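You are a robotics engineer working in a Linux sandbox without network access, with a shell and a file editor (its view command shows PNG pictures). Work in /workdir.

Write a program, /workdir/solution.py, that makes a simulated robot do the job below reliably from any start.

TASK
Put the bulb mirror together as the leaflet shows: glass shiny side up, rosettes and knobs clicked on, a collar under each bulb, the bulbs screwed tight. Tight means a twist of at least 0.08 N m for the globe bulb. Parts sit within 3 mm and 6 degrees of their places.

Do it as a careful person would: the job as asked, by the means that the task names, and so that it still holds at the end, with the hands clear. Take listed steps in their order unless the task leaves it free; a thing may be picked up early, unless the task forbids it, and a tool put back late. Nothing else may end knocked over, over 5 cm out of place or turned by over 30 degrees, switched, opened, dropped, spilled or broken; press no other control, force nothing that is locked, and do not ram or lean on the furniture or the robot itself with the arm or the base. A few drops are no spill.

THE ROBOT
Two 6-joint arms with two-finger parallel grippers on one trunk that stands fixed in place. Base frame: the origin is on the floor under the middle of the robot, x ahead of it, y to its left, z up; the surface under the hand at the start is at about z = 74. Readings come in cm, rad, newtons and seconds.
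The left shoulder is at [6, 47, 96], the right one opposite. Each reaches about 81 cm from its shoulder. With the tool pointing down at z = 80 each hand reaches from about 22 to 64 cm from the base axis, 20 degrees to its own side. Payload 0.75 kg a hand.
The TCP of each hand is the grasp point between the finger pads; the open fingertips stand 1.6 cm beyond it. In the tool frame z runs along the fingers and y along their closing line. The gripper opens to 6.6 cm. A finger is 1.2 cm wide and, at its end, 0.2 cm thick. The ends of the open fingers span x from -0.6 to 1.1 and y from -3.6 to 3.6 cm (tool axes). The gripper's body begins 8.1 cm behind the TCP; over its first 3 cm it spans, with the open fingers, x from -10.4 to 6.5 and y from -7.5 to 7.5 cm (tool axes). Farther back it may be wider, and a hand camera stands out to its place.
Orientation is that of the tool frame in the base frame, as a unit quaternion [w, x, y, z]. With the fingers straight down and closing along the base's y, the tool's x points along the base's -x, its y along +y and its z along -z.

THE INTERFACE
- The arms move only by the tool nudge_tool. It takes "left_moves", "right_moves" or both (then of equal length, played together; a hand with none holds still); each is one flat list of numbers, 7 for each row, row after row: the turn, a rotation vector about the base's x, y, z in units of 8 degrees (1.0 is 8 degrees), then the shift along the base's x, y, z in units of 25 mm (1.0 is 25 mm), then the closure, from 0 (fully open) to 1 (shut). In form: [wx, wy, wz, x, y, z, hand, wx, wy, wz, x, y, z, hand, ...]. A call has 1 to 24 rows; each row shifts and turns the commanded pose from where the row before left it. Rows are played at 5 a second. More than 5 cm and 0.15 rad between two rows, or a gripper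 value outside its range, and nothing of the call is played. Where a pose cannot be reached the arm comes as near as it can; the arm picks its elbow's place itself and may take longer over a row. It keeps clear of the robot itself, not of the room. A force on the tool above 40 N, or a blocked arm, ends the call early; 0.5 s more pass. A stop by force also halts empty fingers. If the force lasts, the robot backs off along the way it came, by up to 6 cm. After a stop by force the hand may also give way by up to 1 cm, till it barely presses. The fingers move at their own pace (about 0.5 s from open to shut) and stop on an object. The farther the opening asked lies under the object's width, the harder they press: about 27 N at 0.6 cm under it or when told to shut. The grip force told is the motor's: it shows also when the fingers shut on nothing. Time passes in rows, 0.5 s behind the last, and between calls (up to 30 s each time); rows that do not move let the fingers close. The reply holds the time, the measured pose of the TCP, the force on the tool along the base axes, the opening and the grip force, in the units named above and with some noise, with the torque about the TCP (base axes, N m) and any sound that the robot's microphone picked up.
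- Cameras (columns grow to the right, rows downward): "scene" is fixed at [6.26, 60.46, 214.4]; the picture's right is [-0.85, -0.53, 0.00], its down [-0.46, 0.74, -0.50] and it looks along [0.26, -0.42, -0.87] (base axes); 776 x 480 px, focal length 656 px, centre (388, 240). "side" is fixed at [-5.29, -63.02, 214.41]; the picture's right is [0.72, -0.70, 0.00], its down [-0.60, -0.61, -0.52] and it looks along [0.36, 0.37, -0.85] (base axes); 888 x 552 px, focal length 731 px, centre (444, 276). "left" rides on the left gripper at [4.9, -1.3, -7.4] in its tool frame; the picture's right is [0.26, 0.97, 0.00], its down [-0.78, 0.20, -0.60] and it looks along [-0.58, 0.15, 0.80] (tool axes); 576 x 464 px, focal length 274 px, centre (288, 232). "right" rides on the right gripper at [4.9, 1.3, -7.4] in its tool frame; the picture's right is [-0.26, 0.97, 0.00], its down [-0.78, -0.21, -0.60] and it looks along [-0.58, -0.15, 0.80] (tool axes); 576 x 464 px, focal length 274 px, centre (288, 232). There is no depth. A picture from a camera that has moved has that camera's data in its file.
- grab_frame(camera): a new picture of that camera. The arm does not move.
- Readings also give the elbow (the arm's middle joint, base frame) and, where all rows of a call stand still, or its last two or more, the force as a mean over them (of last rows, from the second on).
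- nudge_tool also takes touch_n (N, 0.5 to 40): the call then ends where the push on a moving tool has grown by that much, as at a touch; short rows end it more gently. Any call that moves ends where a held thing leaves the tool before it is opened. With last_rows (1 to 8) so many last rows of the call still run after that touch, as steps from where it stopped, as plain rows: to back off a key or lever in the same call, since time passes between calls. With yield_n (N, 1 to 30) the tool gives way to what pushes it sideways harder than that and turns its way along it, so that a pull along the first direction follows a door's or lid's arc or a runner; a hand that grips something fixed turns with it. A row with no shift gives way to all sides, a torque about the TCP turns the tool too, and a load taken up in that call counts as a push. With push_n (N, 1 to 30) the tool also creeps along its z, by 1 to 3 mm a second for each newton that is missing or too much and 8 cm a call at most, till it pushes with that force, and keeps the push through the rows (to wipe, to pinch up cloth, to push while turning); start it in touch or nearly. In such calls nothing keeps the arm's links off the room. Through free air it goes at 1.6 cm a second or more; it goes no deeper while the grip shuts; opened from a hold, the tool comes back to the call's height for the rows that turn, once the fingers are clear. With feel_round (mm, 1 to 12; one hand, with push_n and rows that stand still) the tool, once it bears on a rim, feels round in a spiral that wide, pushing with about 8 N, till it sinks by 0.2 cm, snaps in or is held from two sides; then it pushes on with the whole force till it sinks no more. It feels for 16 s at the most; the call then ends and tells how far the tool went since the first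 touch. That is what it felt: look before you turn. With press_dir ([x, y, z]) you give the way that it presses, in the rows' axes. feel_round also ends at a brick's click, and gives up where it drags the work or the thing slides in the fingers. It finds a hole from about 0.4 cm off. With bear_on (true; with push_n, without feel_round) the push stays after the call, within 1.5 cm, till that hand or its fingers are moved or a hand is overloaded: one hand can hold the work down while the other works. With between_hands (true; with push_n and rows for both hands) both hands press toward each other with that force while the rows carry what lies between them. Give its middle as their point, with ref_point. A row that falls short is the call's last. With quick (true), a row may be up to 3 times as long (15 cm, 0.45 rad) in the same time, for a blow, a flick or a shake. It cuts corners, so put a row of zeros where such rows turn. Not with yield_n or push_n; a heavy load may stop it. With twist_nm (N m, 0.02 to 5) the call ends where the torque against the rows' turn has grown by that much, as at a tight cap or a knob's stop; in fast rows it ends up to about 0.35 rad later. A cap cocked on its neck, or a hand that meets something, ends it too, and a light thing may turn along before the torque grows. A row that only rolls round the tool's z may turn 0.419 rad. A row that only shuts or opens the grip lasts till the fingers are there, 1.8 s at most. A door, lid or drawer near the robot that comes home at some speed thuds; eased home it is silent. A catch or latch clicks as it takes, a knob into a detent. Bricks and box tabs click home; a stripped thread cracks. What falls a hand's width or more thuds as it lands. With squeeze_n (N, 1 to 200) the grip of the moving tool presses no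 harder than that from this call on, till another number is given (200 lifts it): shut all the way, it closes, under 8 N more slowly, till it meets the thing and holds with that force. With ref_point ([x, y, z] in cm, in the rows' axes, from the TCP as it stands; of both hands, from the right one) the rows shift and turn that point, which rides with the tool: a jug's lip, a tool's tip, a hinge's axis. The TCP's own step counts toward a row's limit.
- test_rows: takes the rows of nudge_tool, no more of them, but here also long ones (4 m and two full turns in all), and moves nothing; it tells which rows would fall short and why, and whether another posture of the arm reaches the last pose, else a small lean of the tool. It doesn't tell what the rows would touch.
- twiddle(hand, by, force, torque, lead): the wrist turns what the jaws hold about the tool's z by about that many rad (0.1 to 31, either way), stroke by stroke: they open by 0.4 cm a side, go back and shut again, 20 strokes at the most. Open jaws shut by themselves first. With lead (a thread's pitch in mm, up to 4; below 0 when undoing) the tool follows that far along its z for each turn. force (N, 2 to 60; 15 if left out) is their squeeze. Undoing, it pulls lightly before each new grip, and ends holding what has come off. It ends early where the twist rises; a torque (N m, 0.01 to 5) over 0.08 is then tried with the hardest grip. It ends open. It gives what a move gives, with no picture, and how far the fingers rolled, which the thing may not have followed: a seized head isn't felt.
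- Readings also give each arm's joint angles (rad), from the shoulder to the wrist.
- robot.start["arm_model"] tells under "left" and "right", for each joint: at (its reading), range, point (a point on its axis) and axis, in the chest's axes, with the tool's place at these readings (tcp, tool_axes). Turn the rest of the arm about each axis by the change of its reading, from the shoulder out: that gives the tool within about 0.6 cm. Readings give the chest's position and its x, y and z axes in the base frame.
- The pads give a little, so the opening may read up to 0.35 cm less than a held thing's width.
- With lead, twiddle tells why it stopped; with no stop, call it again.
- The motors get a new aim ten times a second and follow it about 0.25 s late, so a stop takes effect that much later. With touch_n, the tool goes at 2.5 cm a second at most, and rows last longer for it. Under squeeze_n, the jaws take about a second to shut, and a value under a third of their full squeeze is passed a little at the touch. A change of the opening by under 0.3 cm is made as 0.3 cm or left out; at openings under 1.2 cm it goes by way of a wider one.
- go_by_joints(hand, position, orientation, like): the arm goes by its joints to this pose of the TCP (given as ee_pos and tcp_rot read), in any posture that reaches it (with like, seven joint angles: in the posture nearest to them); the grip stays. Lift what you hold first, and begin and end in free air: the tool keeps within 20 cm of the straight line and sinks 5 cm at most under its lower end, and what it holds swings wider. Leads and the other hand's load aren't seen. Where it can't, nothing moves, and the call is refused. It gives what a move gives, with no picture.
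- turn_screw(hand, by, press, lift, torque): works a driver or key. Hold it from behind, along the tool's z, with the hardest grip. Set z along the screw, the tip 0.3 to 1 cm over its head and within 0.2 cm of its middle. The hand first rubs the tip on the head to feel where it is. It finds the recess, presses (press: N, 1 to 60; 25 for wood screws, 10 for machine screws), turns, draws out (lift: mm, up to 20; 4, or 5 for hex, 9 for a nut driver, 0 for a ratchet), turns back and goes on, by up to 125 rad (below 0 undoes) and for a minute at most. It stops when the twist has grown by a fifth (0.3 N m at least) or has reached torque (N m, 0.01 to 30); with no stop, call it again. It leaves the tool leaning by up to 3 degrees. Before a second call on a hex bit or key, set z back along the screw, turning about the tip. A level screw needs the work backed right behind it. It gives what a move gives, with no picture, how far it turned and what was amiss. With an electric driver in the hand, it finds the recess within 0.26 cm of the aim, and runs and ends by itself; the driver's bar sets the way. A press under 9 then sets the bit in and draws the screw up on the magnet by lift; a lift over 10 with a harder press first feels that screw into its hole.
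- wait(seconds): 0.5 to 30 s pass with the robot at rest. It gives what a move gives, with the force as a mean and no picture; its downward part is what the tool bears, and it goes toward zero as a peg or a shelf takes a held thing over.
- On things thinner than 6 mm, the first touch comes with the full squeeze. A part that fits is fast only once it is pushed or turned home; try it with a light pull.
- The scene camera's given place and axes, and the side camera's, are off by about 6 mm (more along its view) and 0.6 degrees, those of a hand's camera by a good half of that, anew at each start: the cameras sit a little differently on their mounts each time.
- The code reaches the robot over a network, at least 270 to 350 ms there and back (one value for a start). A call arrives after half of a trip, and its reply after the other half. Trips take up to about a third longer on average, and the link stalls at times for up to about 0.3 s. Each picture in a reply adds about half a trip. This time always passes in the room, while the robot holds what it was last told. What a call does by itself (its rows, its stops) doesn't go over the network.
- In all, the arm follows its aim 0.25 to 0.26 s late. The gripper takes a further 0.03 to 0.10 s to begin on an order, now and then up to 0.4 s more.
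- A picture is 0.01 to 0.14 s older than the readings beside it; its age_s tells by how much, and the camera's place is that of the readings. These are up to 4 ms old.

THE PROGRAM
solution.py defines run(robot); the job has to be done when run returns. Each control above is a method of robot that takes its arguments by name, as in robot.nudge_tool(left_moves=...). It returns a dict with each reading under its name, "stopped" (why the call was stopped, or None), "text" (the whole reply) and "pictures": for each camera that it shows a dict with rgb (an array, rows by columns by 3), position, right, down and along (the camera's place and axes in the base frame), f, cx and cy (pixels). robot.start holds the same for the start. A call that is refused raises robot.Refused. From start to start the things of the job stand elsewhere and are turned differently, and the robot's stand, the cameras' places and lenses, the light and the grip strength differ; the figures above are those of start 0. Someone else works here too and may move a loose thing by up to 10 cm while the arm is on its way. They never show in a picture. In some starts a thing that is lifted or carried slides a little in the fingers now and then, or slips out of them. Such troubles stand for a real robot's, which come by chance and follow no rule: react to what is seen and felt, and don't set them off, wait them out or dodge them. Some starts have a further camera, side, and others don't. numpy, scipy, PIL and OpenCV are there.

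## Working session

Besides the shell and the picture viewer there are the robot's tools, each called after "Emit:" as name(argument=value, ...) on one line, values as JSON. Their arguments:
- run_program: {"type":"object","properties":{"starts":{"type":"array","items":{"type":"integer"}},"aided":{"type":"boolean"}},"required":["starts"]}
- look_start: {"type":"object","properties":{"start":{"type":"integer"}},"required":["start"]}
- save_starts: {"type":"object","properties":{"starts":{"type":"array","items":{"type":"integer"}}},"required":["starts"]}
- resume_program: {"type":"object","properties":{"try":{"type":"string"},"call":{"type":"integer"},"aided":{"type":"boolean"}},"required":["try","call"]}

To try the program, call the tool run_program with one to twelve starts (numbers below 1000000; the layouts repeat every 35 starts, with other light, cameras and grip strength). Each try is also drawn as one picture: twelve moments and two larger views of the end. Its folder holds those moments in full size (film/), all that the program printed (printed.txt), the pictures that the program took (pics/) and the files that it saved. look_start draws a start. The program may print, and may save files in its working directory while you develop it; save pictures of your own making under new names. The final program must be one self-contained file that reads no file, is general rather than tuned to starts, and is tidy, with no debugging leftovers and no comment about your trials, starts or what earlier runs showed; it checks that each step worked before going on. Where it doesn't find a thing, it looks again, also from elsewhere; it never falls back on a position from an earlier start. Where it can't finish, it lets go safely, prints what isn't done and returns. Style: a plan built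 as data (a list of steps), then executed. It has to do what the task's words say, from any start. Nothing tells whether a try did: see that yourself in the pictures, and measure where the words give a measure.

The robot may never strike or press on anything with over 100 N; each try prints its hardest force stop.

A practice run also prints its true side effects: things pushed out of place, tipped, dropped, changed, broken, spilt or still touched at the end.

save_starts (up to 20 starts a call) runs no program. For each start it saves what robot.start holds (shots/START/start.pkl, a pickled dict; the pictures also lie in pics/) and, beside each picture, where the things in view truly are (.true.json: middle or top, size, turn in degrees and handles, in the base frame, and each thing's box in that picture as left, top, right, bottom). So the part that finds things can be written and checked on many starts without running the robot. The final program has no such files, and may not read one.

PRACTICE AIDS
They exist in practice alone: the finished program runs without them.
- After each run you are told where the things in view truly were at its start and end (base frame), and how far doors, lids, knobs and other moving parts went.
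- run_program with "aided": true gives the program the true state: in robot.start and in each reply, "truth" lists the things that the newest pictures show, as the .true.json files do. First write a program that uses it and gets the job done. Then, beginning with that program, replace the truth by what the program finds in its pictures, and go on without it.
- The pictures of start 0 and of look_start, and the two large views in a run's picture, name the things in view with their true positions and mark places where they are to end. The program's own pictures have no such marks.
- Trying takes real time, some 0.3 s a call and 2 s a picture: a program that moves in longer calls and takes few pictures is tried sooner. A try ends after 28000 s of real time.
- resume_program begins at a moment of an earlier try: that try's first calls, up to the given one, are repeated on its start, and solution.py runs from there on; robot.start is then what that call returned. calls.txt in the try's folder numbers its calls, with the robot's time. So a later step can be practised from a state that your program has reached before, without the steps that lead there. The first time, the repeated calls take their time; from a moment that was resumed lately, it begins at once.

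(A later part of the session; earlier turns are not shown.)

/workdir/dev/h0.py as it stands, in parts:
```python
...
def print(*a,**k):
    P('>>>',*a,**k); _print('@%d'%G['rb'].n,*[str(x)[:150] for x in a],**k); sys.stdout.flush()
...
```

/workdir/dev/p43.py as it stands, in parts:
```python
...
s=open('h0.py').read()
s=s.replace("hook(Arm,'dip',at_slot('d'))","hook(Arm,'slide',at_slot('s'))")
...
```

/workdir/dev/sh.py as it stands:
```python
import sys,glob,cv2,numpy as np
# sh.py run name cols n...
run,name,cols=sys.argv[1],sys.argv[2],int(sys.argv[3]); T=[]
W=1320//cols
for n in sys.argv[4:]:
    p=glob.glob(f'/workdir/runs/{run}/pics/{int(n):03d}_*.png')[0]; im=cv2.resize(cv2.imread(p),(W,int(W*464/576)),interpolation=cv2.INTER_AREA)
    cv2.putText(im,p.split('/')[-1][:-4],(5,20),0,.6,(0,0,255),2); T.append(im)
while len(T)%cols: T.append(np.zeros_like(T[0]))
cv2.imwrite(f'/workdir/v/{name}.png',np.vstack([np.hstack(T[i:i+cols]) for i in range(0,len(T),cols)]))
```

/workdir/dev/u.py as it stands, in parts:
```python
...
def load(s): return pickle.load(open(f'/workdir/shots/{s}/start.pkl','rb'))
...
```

View /workdir/v/a.png

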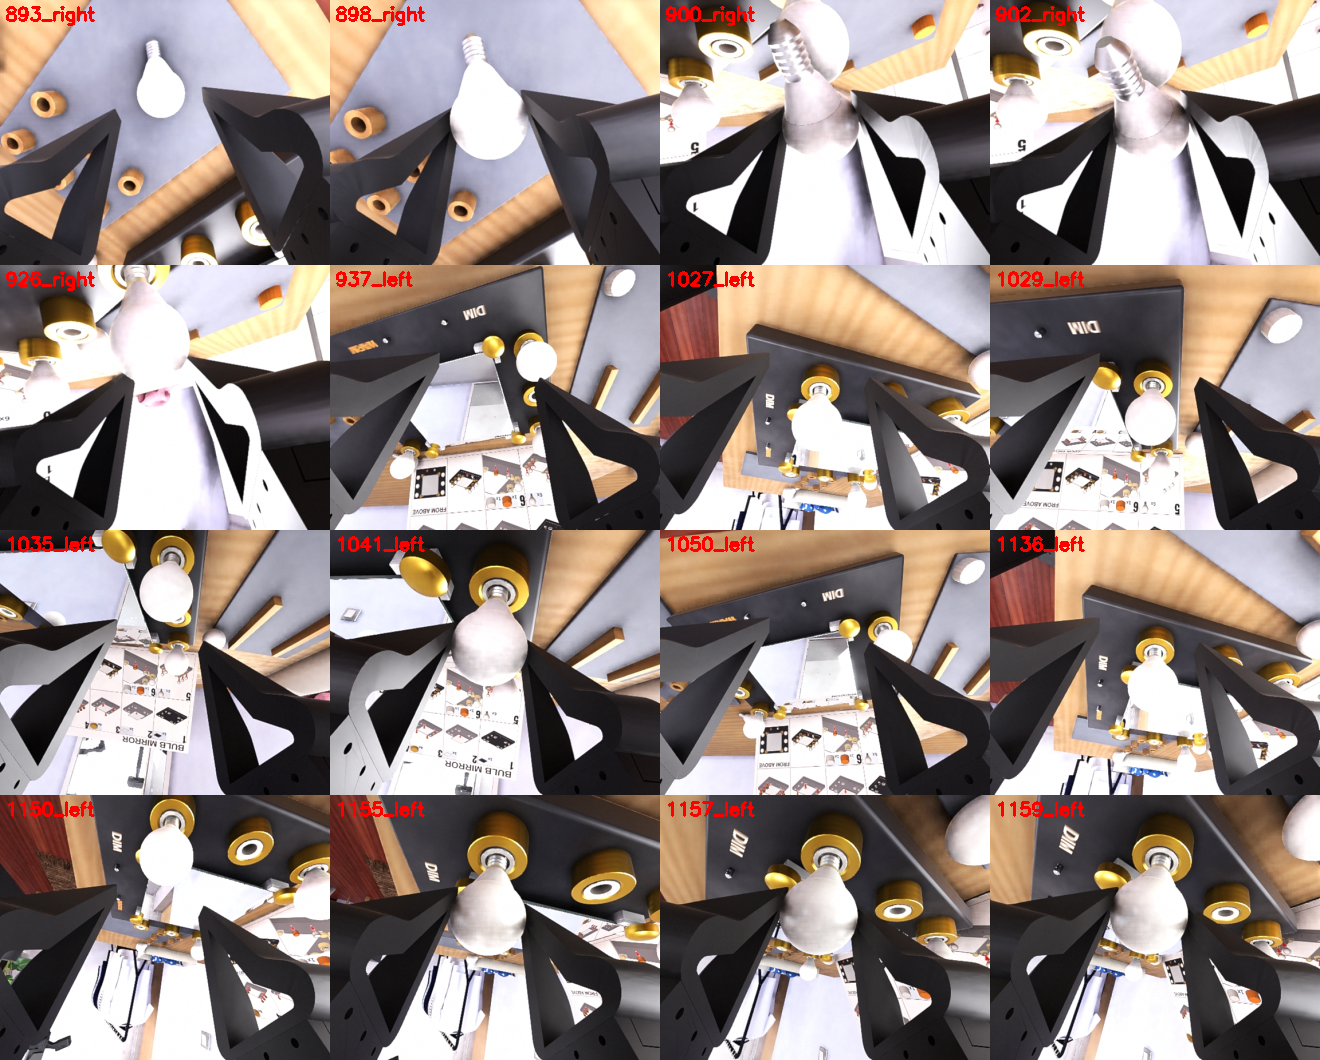

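View /workdir/v/b.png

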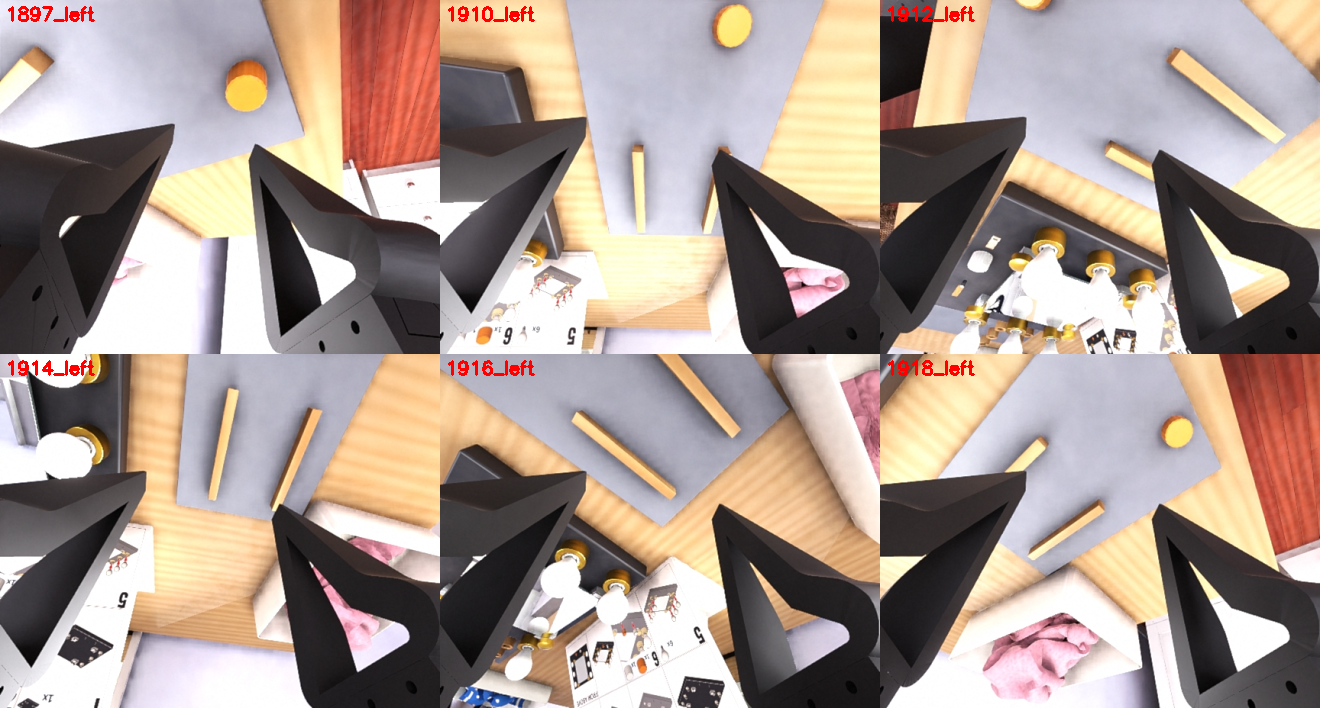

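```bash
cd /workdir/dev; python3 sh.py 050_start763 a 4 1168 1193 1200 1202 1210 1212 1214 1221 1268 1270 1272 1277 1286 1369 1374 1381; python3 sh.py 050_start763 b 4 1390 1430 1443 1448 1457 1503 1507 1514 1516 1518 1524 1528; cd ../runs/050_start763; python3 - <<'EOF'
import glob,json,os
ps=sorted(glob.glob('pics/*.png'),key=lambda p:int(os.path.basename(p).split('_')[0]))
out=[]
for p in ps:
    j=json.load(open(p[:-3]+'json')); n=int(os.path.basename(p).split('_')[0])
    if 50<n<330: out.append('%d%s(%.0f,%.0f,%.0f)'%(n,p.split('_')[1][0],*j['position']))
print(' '.join(out))
EOF
```

```text
53l(31,31,97) 56l(36,38,95) 58l(43,29,104) 61l(47,39,101) 64l(35,29,99) 68r(33,-30,99) 70r(37,-38,97) 73r(51,-34,101) 75r(48,-38,101) 78r(56,-29,97) 80r(55,-38,97) 83r(64,-30,101) 87r(57,-53,99) 91r(49,-43,93) 93r(46,-53,94) 96r(58,-23,89) 98r(59,-36,90) 100r(56,-20,88) 103r(60,-30,88) 105r(47,-22,93) 107r(49,-31,94) 111l(42,28,104) 114l(47,39,101) 117l(39,37,90) 145l(33,8,100) 147l(48,21,97) 150r(35,-7,101) 153r(48,-21,97) 156l(47,33,86) 163l(46,31,83) 165l(56,14,87) 167l(56,14,85) 179l(55,15,88) 182l(39,39,91) 194l(33,8,100) 197r(34,-7,100) 200l(32,31,97) 203l(36,38,95) 205l(43,28,104) 207l(47,39,101) 209l(35,29,99) 211l(36,33,90) 218l(36,33,86) 220l(35,16,88) 226l(35,16,91) 230r(35,2,88) 237r(36,4,86) 239r(56,-13,88) 241r(56,-13,86) 254r(55,-14,89) 258l(34,36,90) 265l(34,36,87) 267l(39,13,91) 269l(39,13,89) 279l(39,13,93) 281l(39,30,87) 287l(39,32,83) 291l(41,-2,86) 293l(41,-2,85) 304l(40,-0,88) 307r(39,-26,90) 313r(39,-26,87) 315r(36,-3,89) 321r(36,-3,92) 325l(33,5,90)
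```

View /workdir/v/a.png

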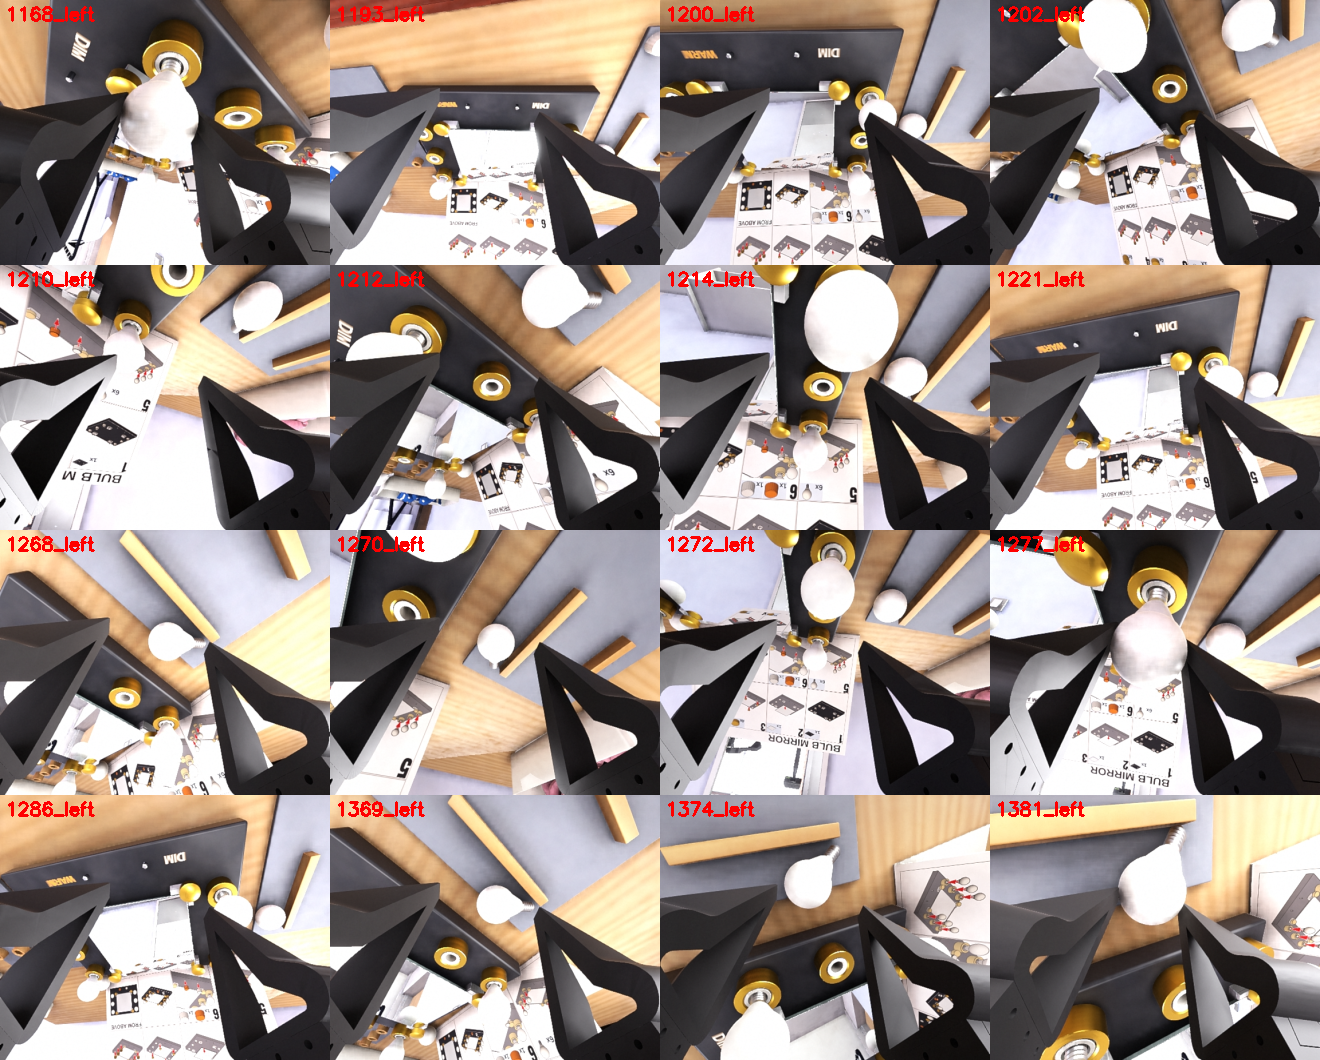

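View /workdir/v/b.png

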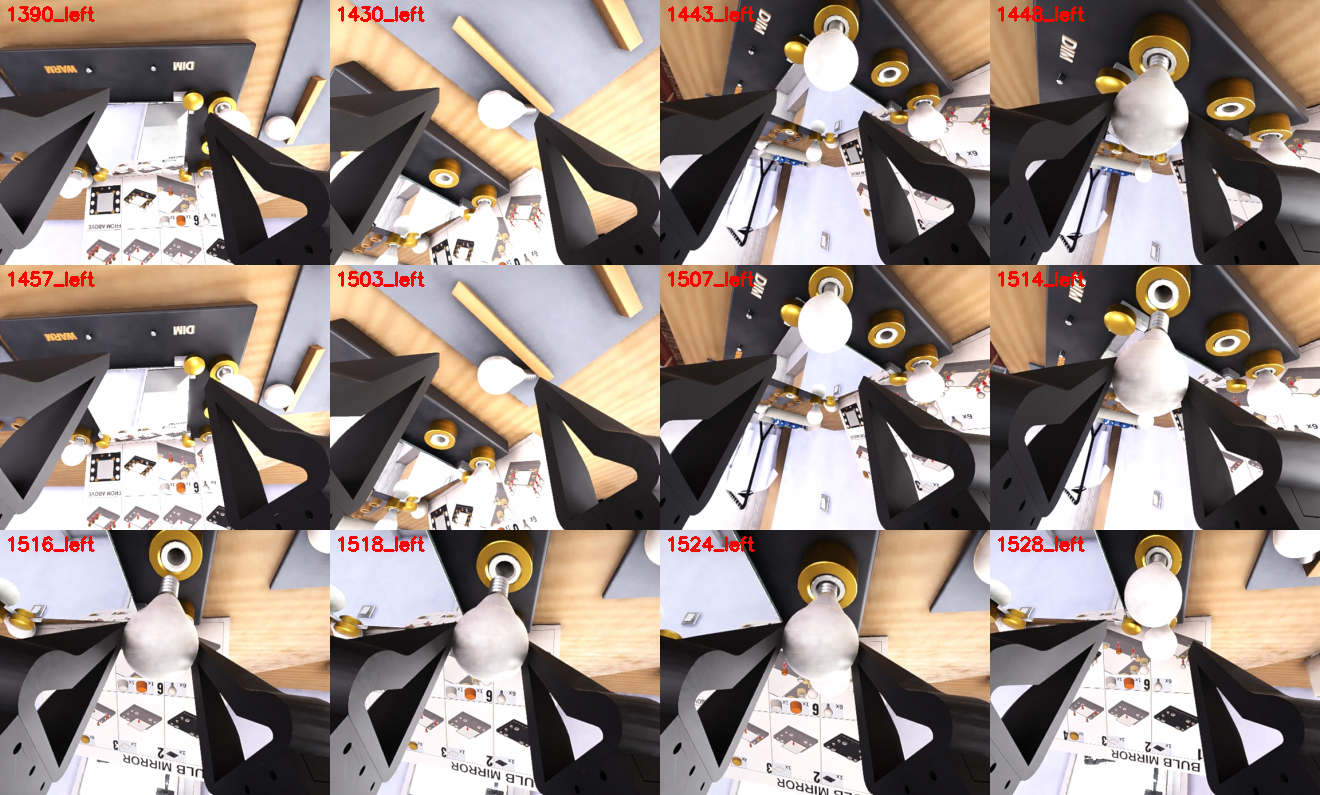

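```bash
cd /workdir/runs/050_start763; python3 - <<'EOF'
import glob,json,os
ps=sorted(glob.glob('pics/*.png'),key=lambda p:int(os.path.basename(p).split('_')[0]))
out=[]
for p in ps:
    j=json.load(open(p[:-3]+'json')); n=int(os.path.basename(p).split('_')[0])
    if 690<n<825: out.append('%d%s(%.0f,%.0f,%.0f)'%(n,p.split('_')[1][0],*j['position']))
print(' '.join(out))
EOF
```

```text
715r(54,-10,91) 718r(62,-43,88) 723r(62,-42,84) 725r(39,-31,87) 731r(39,-31,89) 733r(38,-28,93) 735r(39,-38,93) 737r(44,-31,92) 742r(42,-31,89) 744r(37,9,88) 746r(38,10,87) 751r(37,10,85) 755r(36,9,89) 757r(34,-7,101) 761l(36,14,94) 767l(37,14,88) 776l(34,7,101) 779r(34,-7,100) 781r(33,-30,99) 783r(36,-38,97) 785r(51,-34,101) 787r(47,-38,101) 789r(55,-28,97) 791r(55,-38,97) 793r(63,-30,101) 796r(57,-53,99) 799r(58,-24,89) 801r(61,-37,90) 803r(49,-43,93) 805r(45,-53,93) 807r(57,-25,88) 809r(60,-30,88) 812l(34,8,101) 814l(47,22,97) 817r(34,-7,101) 819r(47,-20,97) 821r(58,-24,89) 823r(59,-35,90)
```

```bash
cd /workdir/dev; python3 sh.py 050_start763 a 4 737 742 744 746 751 755 757 761 767 776 812 814; sed -n '/class Arm/,$p' src/b_arm.py
```

```text
class Arm:
    """Kinematics and motion of one arm. Joint angles are those of a right arm; a left one is mirrored."""

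    def __init__(self, robot, name):
        self.robot, self.name = robot, name
        model = robot.start["arm_model"][name]
        points = np.array(model["point"])
        self.side = 1 if name == "left" else -1
        self.mirror = np.array([-self.side, 1, 1, -self.side, 1, -self.side])
        self.shoulder = points[1] + robot.start["chest position"]
        self.upper, self.fore = norm(points[3] - points[1]), norm(points[5] - points[3])
        self.hand = norm(np.array(model["tcp"]) - points[5])
        self.limits = np.array(model["range"])[JOINTS]
        self.errors = np.zeros(21)
        self.closure = 0.0
        self.astray = False
        self.heard = ""
        self.load = None
        self.read(robot.start)
        self.command = self.joints.copy()
        self.bias = -self.sag(self.joints)

    def read(self, reply):
        quaternion = np.roll(reply[self.name + "_tcp_rot"], -1)
        self.reading = Pose(reply[self.name + "_ee_pos"], Rotation.from_quat(quaternion).as_matrix())
        self.joints = np.array(reply[self.name + "_joint angles"])[JOINTS] * self.mirror
        for _ in range(2):
            miss = self.forward(self.joints).step_to(self.reading) / [.02, .02, .02, .001, .001, .001]
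            rate = self.jacobian(self.joints) / np.array([.02, .02, .02, .001, .001, .001])[:, None]
            self.joints = self.joints + np.linalg.solve(rate.T @ rate + np.eye(6) / .003 ** 2, rate.T @ miss)
        self.width = reply[self.name + "_width"]
        self.twist = reply[self.name + "_moment"][2]

    def links(self, q):
        """Elbow, wrist, the forearm's axes and the tool's axes at these joint angles."""
        waist = rot_z(q[0])
        elbow = self.shoulder + waist @ rot_y(q[1] + ELBOW_CRANK)[:, 2] * self.upper
        forearm = waist @ rot_y(q[1] + q[2]) @ rot_z(q[3])
        return elbow, elbow + forearm[:, 2] * self.fore, forearm, forearm @ rot_y(q[4]) @ rot_z(q[5])

    def forward(self, q):
        _, wrist, _, R = self.links(q)
        return Pose(wrist + R[:, 2] * self.hand, R)

    def jacobian(self, q):
        elbow, wrist, forearm, R = self.links(q)
        across = rot_z(q[0])[:, 1]
        axes = np.array([UP, across, across, forearm[:, 2], forearm[:, 1], R[:, 2]])
        levers = wrist + R[:, 2] * self.hand - np.array([self.shoulder, self.shoulder, elbow, wrist, wrist, wrist])
        return np.vstack([np.cross(axes, levers).T, axes.T])

    def inverse(self, pose):
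        """Joint angles for a pose or an array of poses, with the wrist bent forward; nan where out of reach."""
        x, y, z = np.moveaxis(pose.p - pose.R[..., 2] * self.hand - self.shoulder, -1, 0)
        cosine = (x * x + y * y + z * z - self.upper ** 2 - self.fore ** 2) / (2 * self.upper * self.fore)
        bend, waist = np.arccos(np.where(abs(cosine) < 1, cosine, np.nan)), np.arctan2(y, x)
        pitch = np.arctan2(np.hypot(x, y), z) - np.arctan2(self.fore * np.sin(bend), self.upper + self.fore * cosine)
        M = (rot_z(waist) @ rot_y(pitch + bend)).swapaxes(-1, -2) @ pose.R
        return np.stack([waist, pitch - ELBOW_CRANK, bend + ELBOW_CRANK, np.arctan2(M[..., 1, 2], M[..., 0, 2]),
                         np.arccos(np.clip(M[..., 2, 2], -1, 1)), np.arctan2(M[..., 2, 1], -M[..., 2, 0])], -1)

    def strain(self, poses):
        """How awkward each of these poses is for the arm; infinite where it is out of the question."""
        q = self.inverse(self.base_error(self.errors).inverse() @ poses)
        readings = q - self.joint_errors(STRETCHED, self.errors)
        rooms = np.minimum(readings - self.limits[:, 0], self.limits[:, 1] - readings)
        shares = np.array([ramp(q[..., 2] - ELBOW_CRANK, .75, .25), ramp(q[..., 4], .6, .12),
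                           ramp(rooms[..., 1], .15, .02), ramp(rooms[..., 2:].min(-1), .5, .13)])
        cost = np.tensordot([4, 6, 3, 3], shares ** 2, 1) + .2 * q[..., 3] ** 2 + .08 * q[..., 5] ** 2
        return np.where(np.all(shares < 1, axis=0), cost, np.inf)

    def weight_torques(self, q):
        """What the arm's own weight puts on its joints, in N m."""
        elbow, wrist, forearm, R = self.links(q)
        out = level(q[0])
        masses = np.array([(self.shoulder + elbow) / 2, (elbow + wrist) / 2, wrist + R[:, 2] * 7])
        hand_arm = np.cross(masses[2] - wrist, -UP)
        return 0.088 * np.array([0, (masses - self.shoulder).sum(0) @ out, (masses[1:] - elbow).sum(0) @ out,
                                 hand_arm @ forearm[:, 2], hand_arm @ forearm[:, 1], 0])

    def sag(self, q):
        return -SAG_PER_NM * self.weight_torques(q)

    def slack(self, q):
        """How far each joint trails its command for its friction."""
        return SLACK + SLACK_PER_NM * abs(self.weight_torques(q))

    @property
    def tension(self):
        return self.command - self.joints - self.sag(self.joints) - self.bias

    def joint_errors(self, q, errors):
        return errors[:6] + np.array([0, errors[6], errors[7], errors[8], errors[8], 0]) * self.weight_torques(q)

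    def base_error(self, errors):
        R = rot(errors[12:15])
        return Pose(self.shoulder + errors[9:12] - R @ self.shoulder, R)

    def true_pose(self, q, errors=None):
        """Where the tool really is when the motors read q."""
        errors = self.errors if errors is None else errors
        return self.base_error(errors) @ self.forward(q + self.joint_errors(q, errors))

    @property
    def pose(self):
        return self.true_pose(self.joints)

    def postures(self, pose):
        """All motor readings at which the tool really has this pose."""
        q = self.inverse(self.base_error(self.errors).inverse() @ pose)
        flipped = np.array([*q[:3], wrap(q[3] + np.pi), -q[4], wrap(q[5] + np.pi)])
        found = [q - self.joint_errors(q, self.errors) for q in (q, flipped) if q[2] > ELBOW_CRANK + .12]
        return [q for q in found if np.all(q > self.limits[:, 0]) and np.all(q < self.limits[:, 1])]

    def solve(self, pose, near=None):
        """The posture nearest to the given one, or else the one with the wrist bent forward; None if there is none."""
        return min(self.postures(pose), default=None,
                   key=lambda q: -q[4] if near is None else abs(q - near)[3:] @ (2, 1, .5))

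    def rows(self, commands):
        """The rows that take the commanded pose through these joint commands."""
        poses = [self.forward(q) for q in (self.command, *commands)]
        steps = [a.step_to(b) for a, b in zip(poses, poses[1:])]
        return np.array([[*(step[3:] / (8 * DEG)), *(step[:3] / 2.5), self.closure] for step in steps])

    def resync(self):
        """After the robot has moved the commanded pose by itself, takes it to be where the arm rests."""
        self.command = self.joints + self.sag(self.joints)
        self.bias, self.astray = np.zeros(6), True

    def commands_for(self, path):
        """Joint commands for a dense list of joint angles, allowing for sag and friction, and the slack they end with."""
        commands, anchor, slack = [self.command], self.joints, np.zeros(6)
        for q in path:
            moving = abs(q - anchor) > .0004
            slack = np.where(moving, np.sign(q - anchor) * self.slack(q), slack)
            anchor = np.where(moving, q, anchor)
            command = q + self.sag(q) + self.bias + slack
            command[2] = max(command[2], ELBOW_CRANK + .08)
            commands.append(np.clip(command, self.limits[:, 0] + .005, self.limits[:, 1] - .005))
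        return np.array(commands), slack

    def clock(self, commands, speed):
        """How many rows have passed at each of these commands."""
        poses = [self.forward(c) for c in commands]
        steps = np.array([a.step_to(b) for a, b in zip(poses, poses[1:])])
        cost = np.max([np.linalg.norm(steps[:, :3], axis=1) / min(4.5, speed / 5),
                       np.linalg.norm(steps[:, 3:], axis=1) / min(.125, speed / 60),
                       abs(np.diff(commands, axis=0)).max(1) / .25], axis=0)
        return np.concatenate([[0], np.cumsum(cost + 1e-6)])

    def learn_bias(self, slack):
        """Puts down to the model what a joint's tension differs from its slack, or exceeds what it can stick at."""
        tension, most = self.tension, self.slack(self.joints) + STICKING
        self.bias = self.bias + np.where(slack, .6 * (tension - slack), tension - np.clip(tension, -most, most))

    def follow(self, path, speed=20.0, **options):
        return follow({self: path}, speed, **options)

    def line(self, start, end, near):
        """Joint angles along the straight way between two poses, or None if the arm cannot keep to it."""
        step = start.step_to(end)
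        count = int(max(norm(step[:3]) / 1.5, norm(step[3:]) / .08)) + 1
        path = []
        for share in np.arange(1, count + 1) / count:
            q = self.solve(start.moved(step * share), near)
            if q is None or abs(q - near).max() > .7:
                return None
            path.append(q)
            near = q
        return path

    def chain(self, poses, q):
        """Joint angles from q along straight ways through these poses, or None."""
        path = [q]
        for start, end in zip(poses, poses[1:]):
            piece = self.line(start, end, path[-1])
            if piece is None:
                return None
            path += piece
        return path

    def move(self, *poses, speed=20.0, **options):
        path = self.chain([self.pose, *poses], self.joints)
        if path is None:
            raise Trouble(f"the {self.name} arm cannot reach {np.round(poses[-1].p)}")
        return self.follow(path[1:], speed, **options)

    def sweep(self, q, speed=20.0, **options):
        return self.follow(blend(self.joints, q), speed, **options)

    def point_rates(self, point, q):
        """How a point of the tool's frame moves with each joint."""
        rates = self.jacobian(q)
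        return rates[:3] + np.cross(rates[3:].T, self.true_pose(q).R @ point).T

    def creeping(self, point, target):
        """Joint angles that take a point of the tool's frame to a target nearby, by the three joints that do it most finely."""
        q, path, start = self.joints.copy(), [], self.pose(point)
        for goal in np.linspace(start, target, int(norm(target - start) / .2) + 3)[1:]:
            q[:3] += np.linalg.solve(self.point_rates(point, q)[:, :3], goal - self.true_pose(q)(point))
            path.append(q.copy())

    def creep(self, point, target, speed=4.0, **options):
        return self.follow(self.creeping(point, target), speed, **options)

    def hover(self, point, place, gap):
        """Brings a point of the tool's frame about a gap over a place to which a dip will take it."""
        for _ in range(7):
            rates = self.point_rates(point, self.joints)[:, :3]
            turns = np.linalg.solve(rates, place + rates[:, 1] * gap / rates[2, 1] - self.pose(point))
            miss, sinking = rates[:, ::2] @ turns[::2], rates[2, 1] * turns[1]
            turns[1] *= not -.5 < sinking < .25
            if not turns[1] and norm((miss - rates[:, 1] * miss[2] / rates[2, 1])) < .11:
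                break
            self.follow(blend(self.joints, self.joints + np.pad(turns, (0, 3))), 5)

    def dip(self, point, z):
        """Lowers or lifts a point of the tool's frame with the shoulder alone, so that it does not slide where it is stopped."""
        turn = (z - self.pose(point)[2]) / self.point_rates(point, self.joints)[2, 1]
        return self.follow(blend(self.joints, self.joints + np.eye(6)[1] * turn), 4, loaded=True)

    def lean_on(self, point, force):
        """Adds this much force (N) at a point of the tool's frame to what the tool presses with."""
        change = GIVE_PER_NM * (self.point_rates(point, self.joints).T @ force) / 100
        rows = self.rows([self.command + change * share for share in (.5, 1)])
        self.command = self.command + change
        return play({self: rows})

    def relax(self):
        """Stops pressing, without moving."""
        command = self.joints + self.sag(self.joints) + self.bias
        rows = self.rows([(self.command + command) / 2, command])
        self.command = command
        return play({self: rows})

    def aim(self, point, target, within=.15, tries=2):
        """Creeps until a point of the tool's frame is at a target, more closely across than up and down."""
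        for _ in range(tries):
            if norm((self.pose(point) - target) * (1, 1, .4)) < within:
                break
            self.creep(point, target)

    def jump(self, q):
        """Goes to these joint angles by the robot's own way through free air, if it finds one."""
        command = q + self.sag(q)
        pose, like = self.forward(command), np.zeros(7)
        like[JOINTS] = command * self.mirror
        turn = np.roll(Rotation.from_matrix(pose.R).as_quat(), 1)
        with suppress(self.robot.Refused):
            self.read(self.robot.go_by_joints(hand=self.name, position=pose.p.tolist(), orientation=turn.tolist(),
                                              like=like.tolist()))
            self.command, self.bias, self.astray = command, np.zeros(6), False

    def grip(self, width, squeeze=None):
        self.closure = float(np.clip(1 - width / OPENING, 0, 1))
        options = {} if squeeze is None else {"squeeze_n": squeeze}
        return play({self: self.rows([self.command] * (1 if squeeze is None else 3))}, **options)


def blend(start, end):
    """Joint angles in even steps between two postures."""
    return list(np.linspace(start, end, int(abs(end - start).max() / .05) + 2)[1:])


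def play(rows, **options):
    """Plays rows on one arm or on both together and returns the last reply; a stop is a Trouble."""
    arms = list(rows)
    for first in range(0, len(rows[arms[0]]), 24):
        moves = {arm.name + "_moves": rows[arm][first:first + 24].ravel().tolist() for arm in arms}
        reply = arms[0].robot.nudge_tool(**moves, **options)
        for arm in arms:
            arm.read(reply)
            arm.heard += reply.get("heard", "")
            if reply["stopped"] or "out of reach" in reply["text"]:
                arm.resync()
        if reply["stopped"]:
            raise Trouble(reply["stopped"])
    return reply


def follow(paths, speed, loaded=False, **options):
    """Takes one arm, or both in step, along dense lists of joint angles."""
    plans = {arm: arm.commands_for(path) for arm, path in paths.items()}
    clocks = {arm: arm.clock(plan[0], speed) for arm, plan in plans.items()}
    needed = max(clock[-1] for clock in clocks.values())
    shares = np.ones(int(np.ceil(needed)) + (2 if needed > 2.5 else 0))
    if len(shares) > 3:
        shares[[0, -2, -1]] = .55, .7, .3
    shares = np.cumsum(shares) / shares.sum()
    rows = {arm: arm.rows(np.column_stack([np.interp(shares * clock[-1], clock, joint) for joint in plans[arm][0].T]))
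            for arm, clock in clocks.items()}
    for arm, plan in plans.items():
        arm.command = plan[0][-1]
    reply = play(rows, **options)
    for arm, (_, slack) in plans.items():
        if not loaded:
            arm.learn_bias(slack)
    return reply
```

View /workdir/v/a.png

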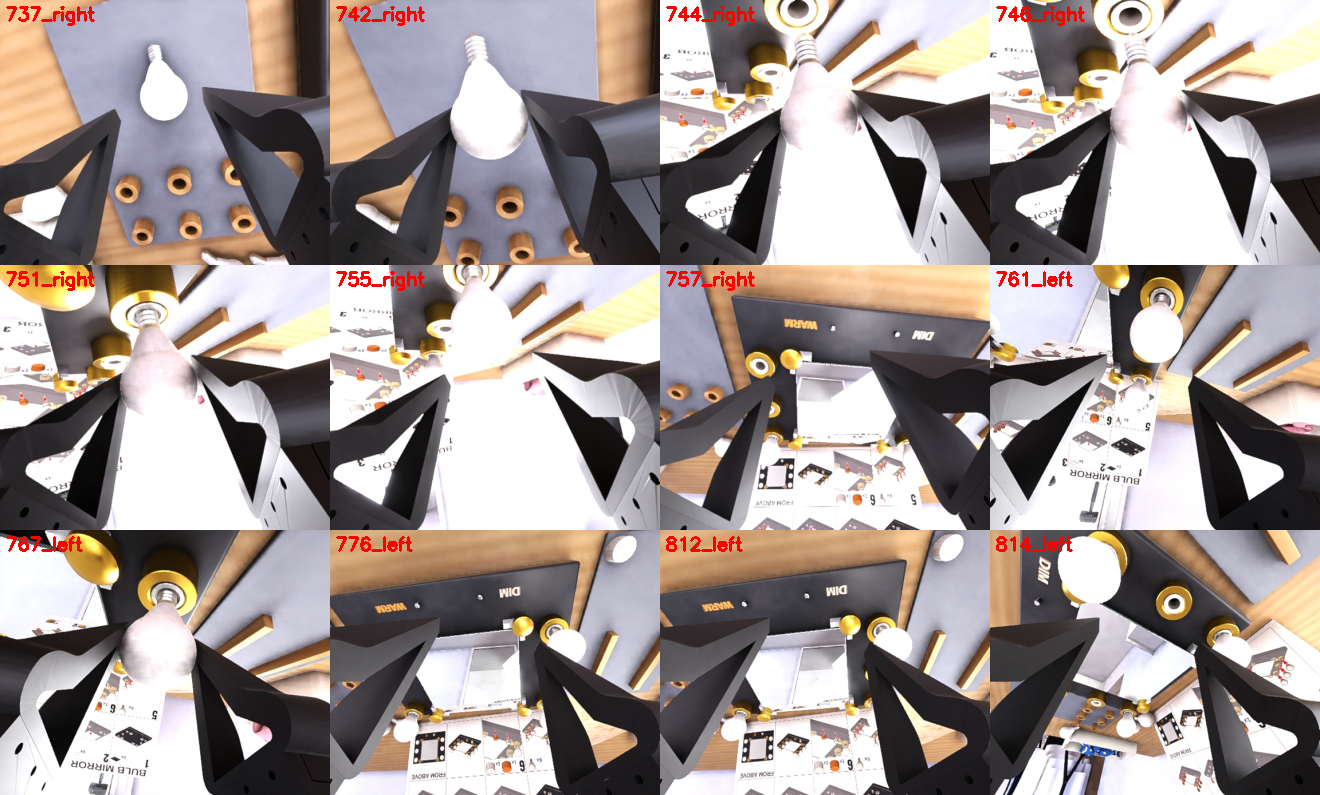

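```bash
cd /workdir/dev; sed -n 1,125p src/c_vision.py; grep -n "Kind(" src/a_base.py
```

```text
# ---------------------------------------------------------------- pictures and outlines

FINGER = np.array([(.83, 0, 1.6), (-.14, 0, 1.6), (.83, .2, 1.6), (-.14, .2, 1.6), (1.68, 2.0, -2.5),
                   (1.9, .4, -3.7), (-2.5, .67, -5.0), (-2.5, 2.0, -5.0)])
FINGER_ROOT = box((-2.6, 3.0), (.4, 3.3), (-4.0, -6.6))


def finger_solids(width):
    """Both fingers as convex solids in the tool's frame."""
    return [(shape + (0, width / 2, 0)) * (1, side, 1) for side in (1, -1) for shape in (FINGER, FINGER_ROOT)]


def disc(radius):
    reach = np.arange(-int(radius + .01), int(radius + .01) + 1)
    return (np.hypot(*np.meshgrid(reach, reach)) < radius + .3).astype(np.uint8)


class View:
    """A picture, with the pose of the camera that took it (x right, y down, z along)."""

    def __init__(self, picture):
        self.rgb = np.asarray(picture["rgb"])
        self.height, self.width = self.rgb.shape[:2]
        self.f, self.centre = picture["f"], np.array([picture["cx"], picture["cy"]]) - .5
        axes = np.column_stack([picture["right"], picture["down"], picture["along"]])
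        self.told = Pose(picture["position"], Rotation.from_matrix(axes).as_matrix())
        self.pose = self.told
        self.tool = None
        self.hidden = np.zeros((self.height, self.width), bool)
        self.colour = cv2.GaussianBlur(self.rgb.astype(np.float32), (0, 0), .7)
        red, green, blue = cv2.split(self.colour)
        yellow, warm = (green - blue) / (green + blue + 12), (red - green) / (red + green + 12)
        redness = warm / np.maximum(yellow, .05)
        gleam = ramp(green, 215, 245) * ramp(yellow, .03, .07)
        self.rich = 400 * np.maximum(yellow, .5 * gleam - .1)
        gold = 160 * np.maximum(ramp(yellow, .17, .36), gleam) * ramp(redness, .62, .42)
        shades = {"white": self.colour.min(2) * ramp(yellow, .16, .06) * ramp(warm, .16, .06),
                  "gold": gold,
                  "brass": gold * green / 160,
                  "orange": 160 * ramp(yellow, .16, .32) * ramp(redness, .24, .36),
                  "wood": 160 * ramp(yellow, .04, .1) * ramp(warm, .03, .08),
                  "brown": 160 * ramp(warm, .06, .18) * ramp(redness, .45, .65)}
        self.shades = {name: cv2.convertScaleAbs(shade) for name, shade in shades.items()}

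    def project(self, points, pose=None):
        """Pixels and depths of points."""
        pose = pose or self.pose
        local = (np.asarray(points) - pose.p) @ pose.R
        return local[..., :2] / np.maximum(local[..., 2:], .3) * self.f + self.centre, local[..., 2]

    def paint(self, canvas, points, value=1, pose=None):
        pixels, depth = self.project(points, pose)
        if depth.max() > 1:
            hull = cv2.convexHull(np.clip(pixels, -4000, 4000).astype(np.float32))
            cv2.fillConvexPoly(canvas, (hull * 8).round().astype(np.int32), value, shift=3)

    def mask(self, solids, margin):
        """The pixels that these solids cover."""
        canvas = np.zeros((self.height, self.width), np.uint8)
        for solid in solids:
            self.paint(canvas, solid)
        return cv2.dilate(canvas, disc(margin)) > 0

    def hide(self, solids, margin=4):
        """Marks what these solids cover as not to be used."""
        self.hidden = self.hidden | self.mask(solids, margin)

    def without(self, solids, margin=3):
        """The same picture, less what these solids cover."""
        view = copy.copy(self)
        view.hide(solids, margin)
        return view

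    def usable(self, pixels, border=3):
        inside = np.all((pixels > border) & (pixels < np.array([self.width, self.height]) - 1 - border), axis=-1)
        at = np.where(inside[..., None], pixels, 0).round().astype(int)
        return inside & ~self.hidden[at[..., 1], at[..., 0]]

    def sample(self, image, pixels):
        shape = pixels.shape[:-1]
        flat = (pixels if pixels.ndim == 3 else pixels.reshape(1, -1, 2)).astype(np.float32)
        values = cv2.remap(image, flat[..., 0], flat[..., 1], cv2.INTER_LINEAR, borderMode=cv2.BORDER_REPLICATE)
        return values.reshape(shape + image.shape[2:]).astype(np.float32)

    def from_above(self, image, z, xs, ys):
        """The picture spread over a level grid: rows follow xs and columns ys."""
        grid = np.stack([*np.meshgrid(xs, ys, indexing="ij"), np.full((len(xs), len(ys)), z)], -1)
        pixels, depth = self.project(grid)
        return self.sample(image, pixels), self.usable(pixels) & (depth > 1)


def outline(view, camera, solids, holes=(), step=3.0):
    """Points along the outline of a union of convex solids and of holes: place, pixel and normal to the dark side."""
    hulls = []
    for index, solid in enumerate([*solids, *holes]):
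        pixels, depth = view.project(solid, camera)
        if depth.min() > 2 and np.all(pixels.max(0) > 0) and np.all(pixels.min(0) < (view.width, view.height)):
            order = cv2.convexHull(pixels.astype(np.float32), returnPoints=False)[:, 0]
            corners = pixels[order]
            sides = np.roll(corners, -1, 0) - corners
            lengths = np.linalg.norm(sides, axis=1) + 1e-6
            normals = np.column_stack([sides[:, 1], -sides[:, 0]]) / lengths[:, None]
            hulls.append((index >= len(solids), solid[order], depth[order], corners, lengths, normals))
    found = [np.zeros((0, 7))]
    for hull in hulls:
        is_hole, points, depth, corners, lengths, normals = hull
        marks = np.concatenate([[0], np.cumsum(lengths)])
        along = np.arange(min(step, marks[-1]) / 2, marks[-1], min(step, marks[-1] / 12))
        i = np.searchsorted(marks, along) - 1
        j, share = (i + 1) % len(points), (along - marks[i]) / lengths[i]
        pixels = corners[i] + (corners[j] - corners[i]) * share[:, None]
        share = share * depth[i] / (share * depth[i] + (1 - share) * depth[j])
        keep = view.usable(pixels)
        for other in hulls:
            near = np.all(other[3].min(0) < corners.max(0) + 2) and np.all(other[3].max(0) > corners.min(0) - 2)
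            if near and other is not hull and not is_hole and not other[0]:
                keep &= ((pixels + 2 * normals[i]) @ other[5].T - (other[3] * other[5]).sum(1)).max(1) > 0
        found.append(np.column_stack([points[i] + (points[j] - points[i]) * share[:, None], pixels,
                                      normals[i] * (-1 if is_hole else 1)])[keep])
    found = np.vstack(found)
    return found[:, :3], found[:, 3:5], found[:, 5:]


def find_edges(view, image, pixels, normals, reach, cap=None):
177:BULB = Kind("bulb", "white", [GLOBE_PROFILE, [(.69, 2.15), (1.69, 4.1)], [(.25, 0), (.68, .58), (.68, 2.15)]], GLOBE_Z)
178:GLOBE = Kind("globe", "white", [GLOBE_PROFILE], GLOBE_Z)
179:COLLAR = Kind("collar", "gold", [[(2.1, 0), (2.1, 2.2)]], 1.1, (2.1, 2.2), 1.35, .4)
180:ROSETTE = Kind("rosette", "gold", [ROSETTE_PROFILE], .65, (1.5, .9), .55, .15)
181:WHITE_KNOB = Kind("white knob", "white", [KNOB_PROFILE], .95, KNOB_PROFILE[-1], 1.1, .45)
182:ORANGE_KNOB = Kind("orange knob", "orange", [KNOB_PROFILE], .95, KNOB_PROFILE[-1], 1.1, .45)
183:SOCKET = Kind("socket", "white", [[(SOCKET_R, 0), (SOCKET_R, SOCKET_Z - PLATE_Z)]], 1.1, None, 1.3, .6)
184:STAND = Kind("stand", "brown", [[(1.38, 0), (1.38, 1.8)]], .9, (1.38, 1.8))
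```

```bash
cd /workdir/dev; sed -n '/^TABLE_Z\|^# -* the/,$p' src/a_base.py | head -130; cat q50.py
```

```text
# ---------------------------------------------------------------- the kit's measures

TABLE_Z = 74.0
MAT_Z, MAT_HALF = 74.8, (15.4, 10.35)
PLATE_Z = 77.22
PLATE_HALF = (14.5, 18.0)
SOCKET_Z, SOCKET_R = 79.4, 1.22
SOCKETS = [(u, v) for u in (11.0, 2.5, -6.0) for v in (14.8, -14.8)]
SEAT_Z, WALL_Z = 78.4, 78.8
GLASS_U, GLASS_HALF, GLASS_THICK, GLASS_RACK_Z = 2.5, 9.5, 0.4, 76.6
CORNERS = [(1, 1), (1, -1), (-1, 1), (-1, -1)]
PIN_OFFSET = 10.1
PINS = [(GLASS_U + a * PIN_OFFSET, b * PIN_OFFSET) for a, b in CORNERS]
SHAFTS = [(-12.0, 4.5), (-12.0, -4.5)]

RACK_RAILS = [box((-7.6, 7.6), (y - 1, y + 1), (MAT_Z, GLASS_RACK_Z)) for y in (-4.75, 4.75)]
GLOBE_Z, GLOBE_R, THREAD_PITCH = 5.45, 2.25, .3
LYING_TILT = 71 * DEG
GLOBE_PROFILE = [(GLOBE_R * np.cos(a), GLOBE_Z + GLOBE_R * np.sin(a)) for a in np.linspace(-90, 90, 17) * DEG]
ROSETTE_PROFILE = [(1.5, 0), (1.5, .9), (1.4, 1.09), (1.15, 1.25), (.7, 1.38), (.1, 1.44)]
KNOB_PROFILE = [(1.4, 0), (1.4, 1.76), (1.26, 1.9)]


class Kind:
    """A turned part: convex pieces given as (radius, height) profiles, and the shade in which it stands out.

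    Its rim is an edge that shows inside its outline. The pads take it at grip_z over its base,
    with the fingertips no lower than tip_z.
    """

    def __init__(self, name, shade, pieces, middle, rim=None, grip_z=0.0, tip_z=0.0):
        self.name, self.shade, self.grip_z, self.tip_z = name, shade, grip_z, tip_z
        self.solids = [lathe(piece) for piece in pieces]
        self.radius, self.height = np.vstack(pieces).max(0)
        self.rim = ring(*rim, count=48) if rim else np.zeros((0, 3))
        self.middle = np.array([0, 0, middle])
        self.ball = self.radius if pieces[0] is GLOBE_PROFILE else (self.radius + np.hypot(self.radius, middle)) / 2


BULB = Kind("bulb", "white", [GLOBE_PROFILE, [(.69, 2.15), (1.69, 4.1)], [(.25, 0), (.68, .58), (.68, 2.15)]], GLOBE_Z)
GLOBE = Kind("globe", "white", [GLOBE_PROFILE], GLOBE_Z)
COLLAR = Kind("collar", "gold", [[(2.1, 0), (2.1, 2.2)]], 1.1, (2.1, 2.2), 1.35, .4)
ROSETTE = Kind("rosette", "gold", [ROSETTE_PROFILE], .65, (1.5, .9), .55, .15)
WHITE_KNOB = Kind("white knob", "white", [KNOB_PROFILE], .95, KNOB_PROFILE[-1], 1.1, .45)
ORANGE_KNOB = Kind("orange knob", "orange", [KNOB_PROFILE], .95, KNOB_PROFILE[-1], 1.1, .45)
SOCKET = Kind("socket", "white", [[(SOCKET_R, 0), (SOCKET_R, SOCKET_Z - PLATE_Z)]], 1.1, None, 1.3, .6)
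STAND = Kind("stand", "brown", [[(1.38, 0), (1.38, 1.8)]], .9, (1.38, 1.8))


@dataclass(frozen=True)
class Slot:
    """A place on the frame for a part, whose base first touches there at the height top and is home at home.

    The part may be let go as far as slack over its home; one that clicks has to be pushed there.
    """
    kind: Kind
    at: tuple
    top: float
    home: float
    slack: float = .2
    clicks: bool = True

    def pose(self, frame):
        return Pose(frame((*self.at, self.home)))


ROSETTE_SLOTS = [Slot(ROSETTE, at, 79.6, WALL_Z) for at in PINS]
COLLAR_SLOTS = [Slot(COLLAR, at, SOCKET_Z, PLATE_Z, .8, False) for at in SOCKETS]
BULB_SLOTS = [Slot(BULB, at, SOCKET_Z, 78.35, .4, False) for at in SOCKETS]
KNOB_SLOTS = [Slot(WHITE_KNOB, SHAFTS[0], 78.3, PLATE_Z), Slot(ORANGE_KNOB, SHAFTS[1], 78.3, PLATE_Z)]
ALL_SLOTS = ROSETTE_SLOTS + COLLAR_SLOTS + BULB_SLOTS + KNOB_SLOTS
TIGHT_Z = 77.45


@dataclass(eq=False)
class Part:
    """A part at a pose; match tells how well the pictures bear that out."""
    kind: Kind
    pose: Pose
    match: float = 1.0

    @property
    def centre(self):
        return self.pose(self.kind.middle)

    @property
    def axis(self):
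        return self.pose.R[:, 2]

    @property
    def solids(self):
        return [self.pose(solid) for solid in self.kind.solids]

    def seen_from(self, pose):
        """The same part in the frame in which its own frame has this pose."""
        return Part(self.kind, pose @ self.pose, self.match)


def part_at(kind, centre, axis=UP):
    return Part(kind, Pose(centre - unit(axis) * kind.middle[2], swing(UP, axis)))
from w import *
import collections,time
def layouts():
    L=collections.defaultdict(list)
    for p in sorted(glob.glob('/workdir/runs/*/cp3.pkl')):
        r,s=p.split('/')[-2].split('_start'); L[int(s)%35].append(r[1:]+'_'+s)
    return L
def job3(r):
    job=job_at(r,4 if os.path.exists(rdir(r)+'/cp4.pkl') and int(r[:2])>=42 else 3)
    if int(r[:2])<46: job.table.floor[(XS>=TRUNK_X)&(XS<16.6)]=TABLE_Z
    return job
def all_errors():
    seen={}
    for rs in layouts().values():
        for r in rs: seen[r.split('_')[1]]=pickle.load(open(rdir(r)+'/cp3.pkl','rb'))[1]['state']
    return list(seen.values())
def set_errors(job,state):
    job.eyes.state[3:]=state[3:]
    for a in job.arms: a.errors=job.eyes.state[job.eyes.slots[a.name]]
if __name__=='__main__':
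    E=all_errors(); print(len(E))
    for k,rs in sorted(layouts().items())[int(sys.argv[1])::2]:
        job=job3(rs[-1]); out=[]
        for e in E[::3]:
            set_errors(job,e); p=plan_glass(job.left,job.table); out.append('X' if p is None else '%d%s'%(round(p[0]/DEG/10),'+-'[p[1]<0]))
        print(k,job.eyes.frame.p[:2],job.table.glass.p[:2],' '.join(out),flush=True)
```

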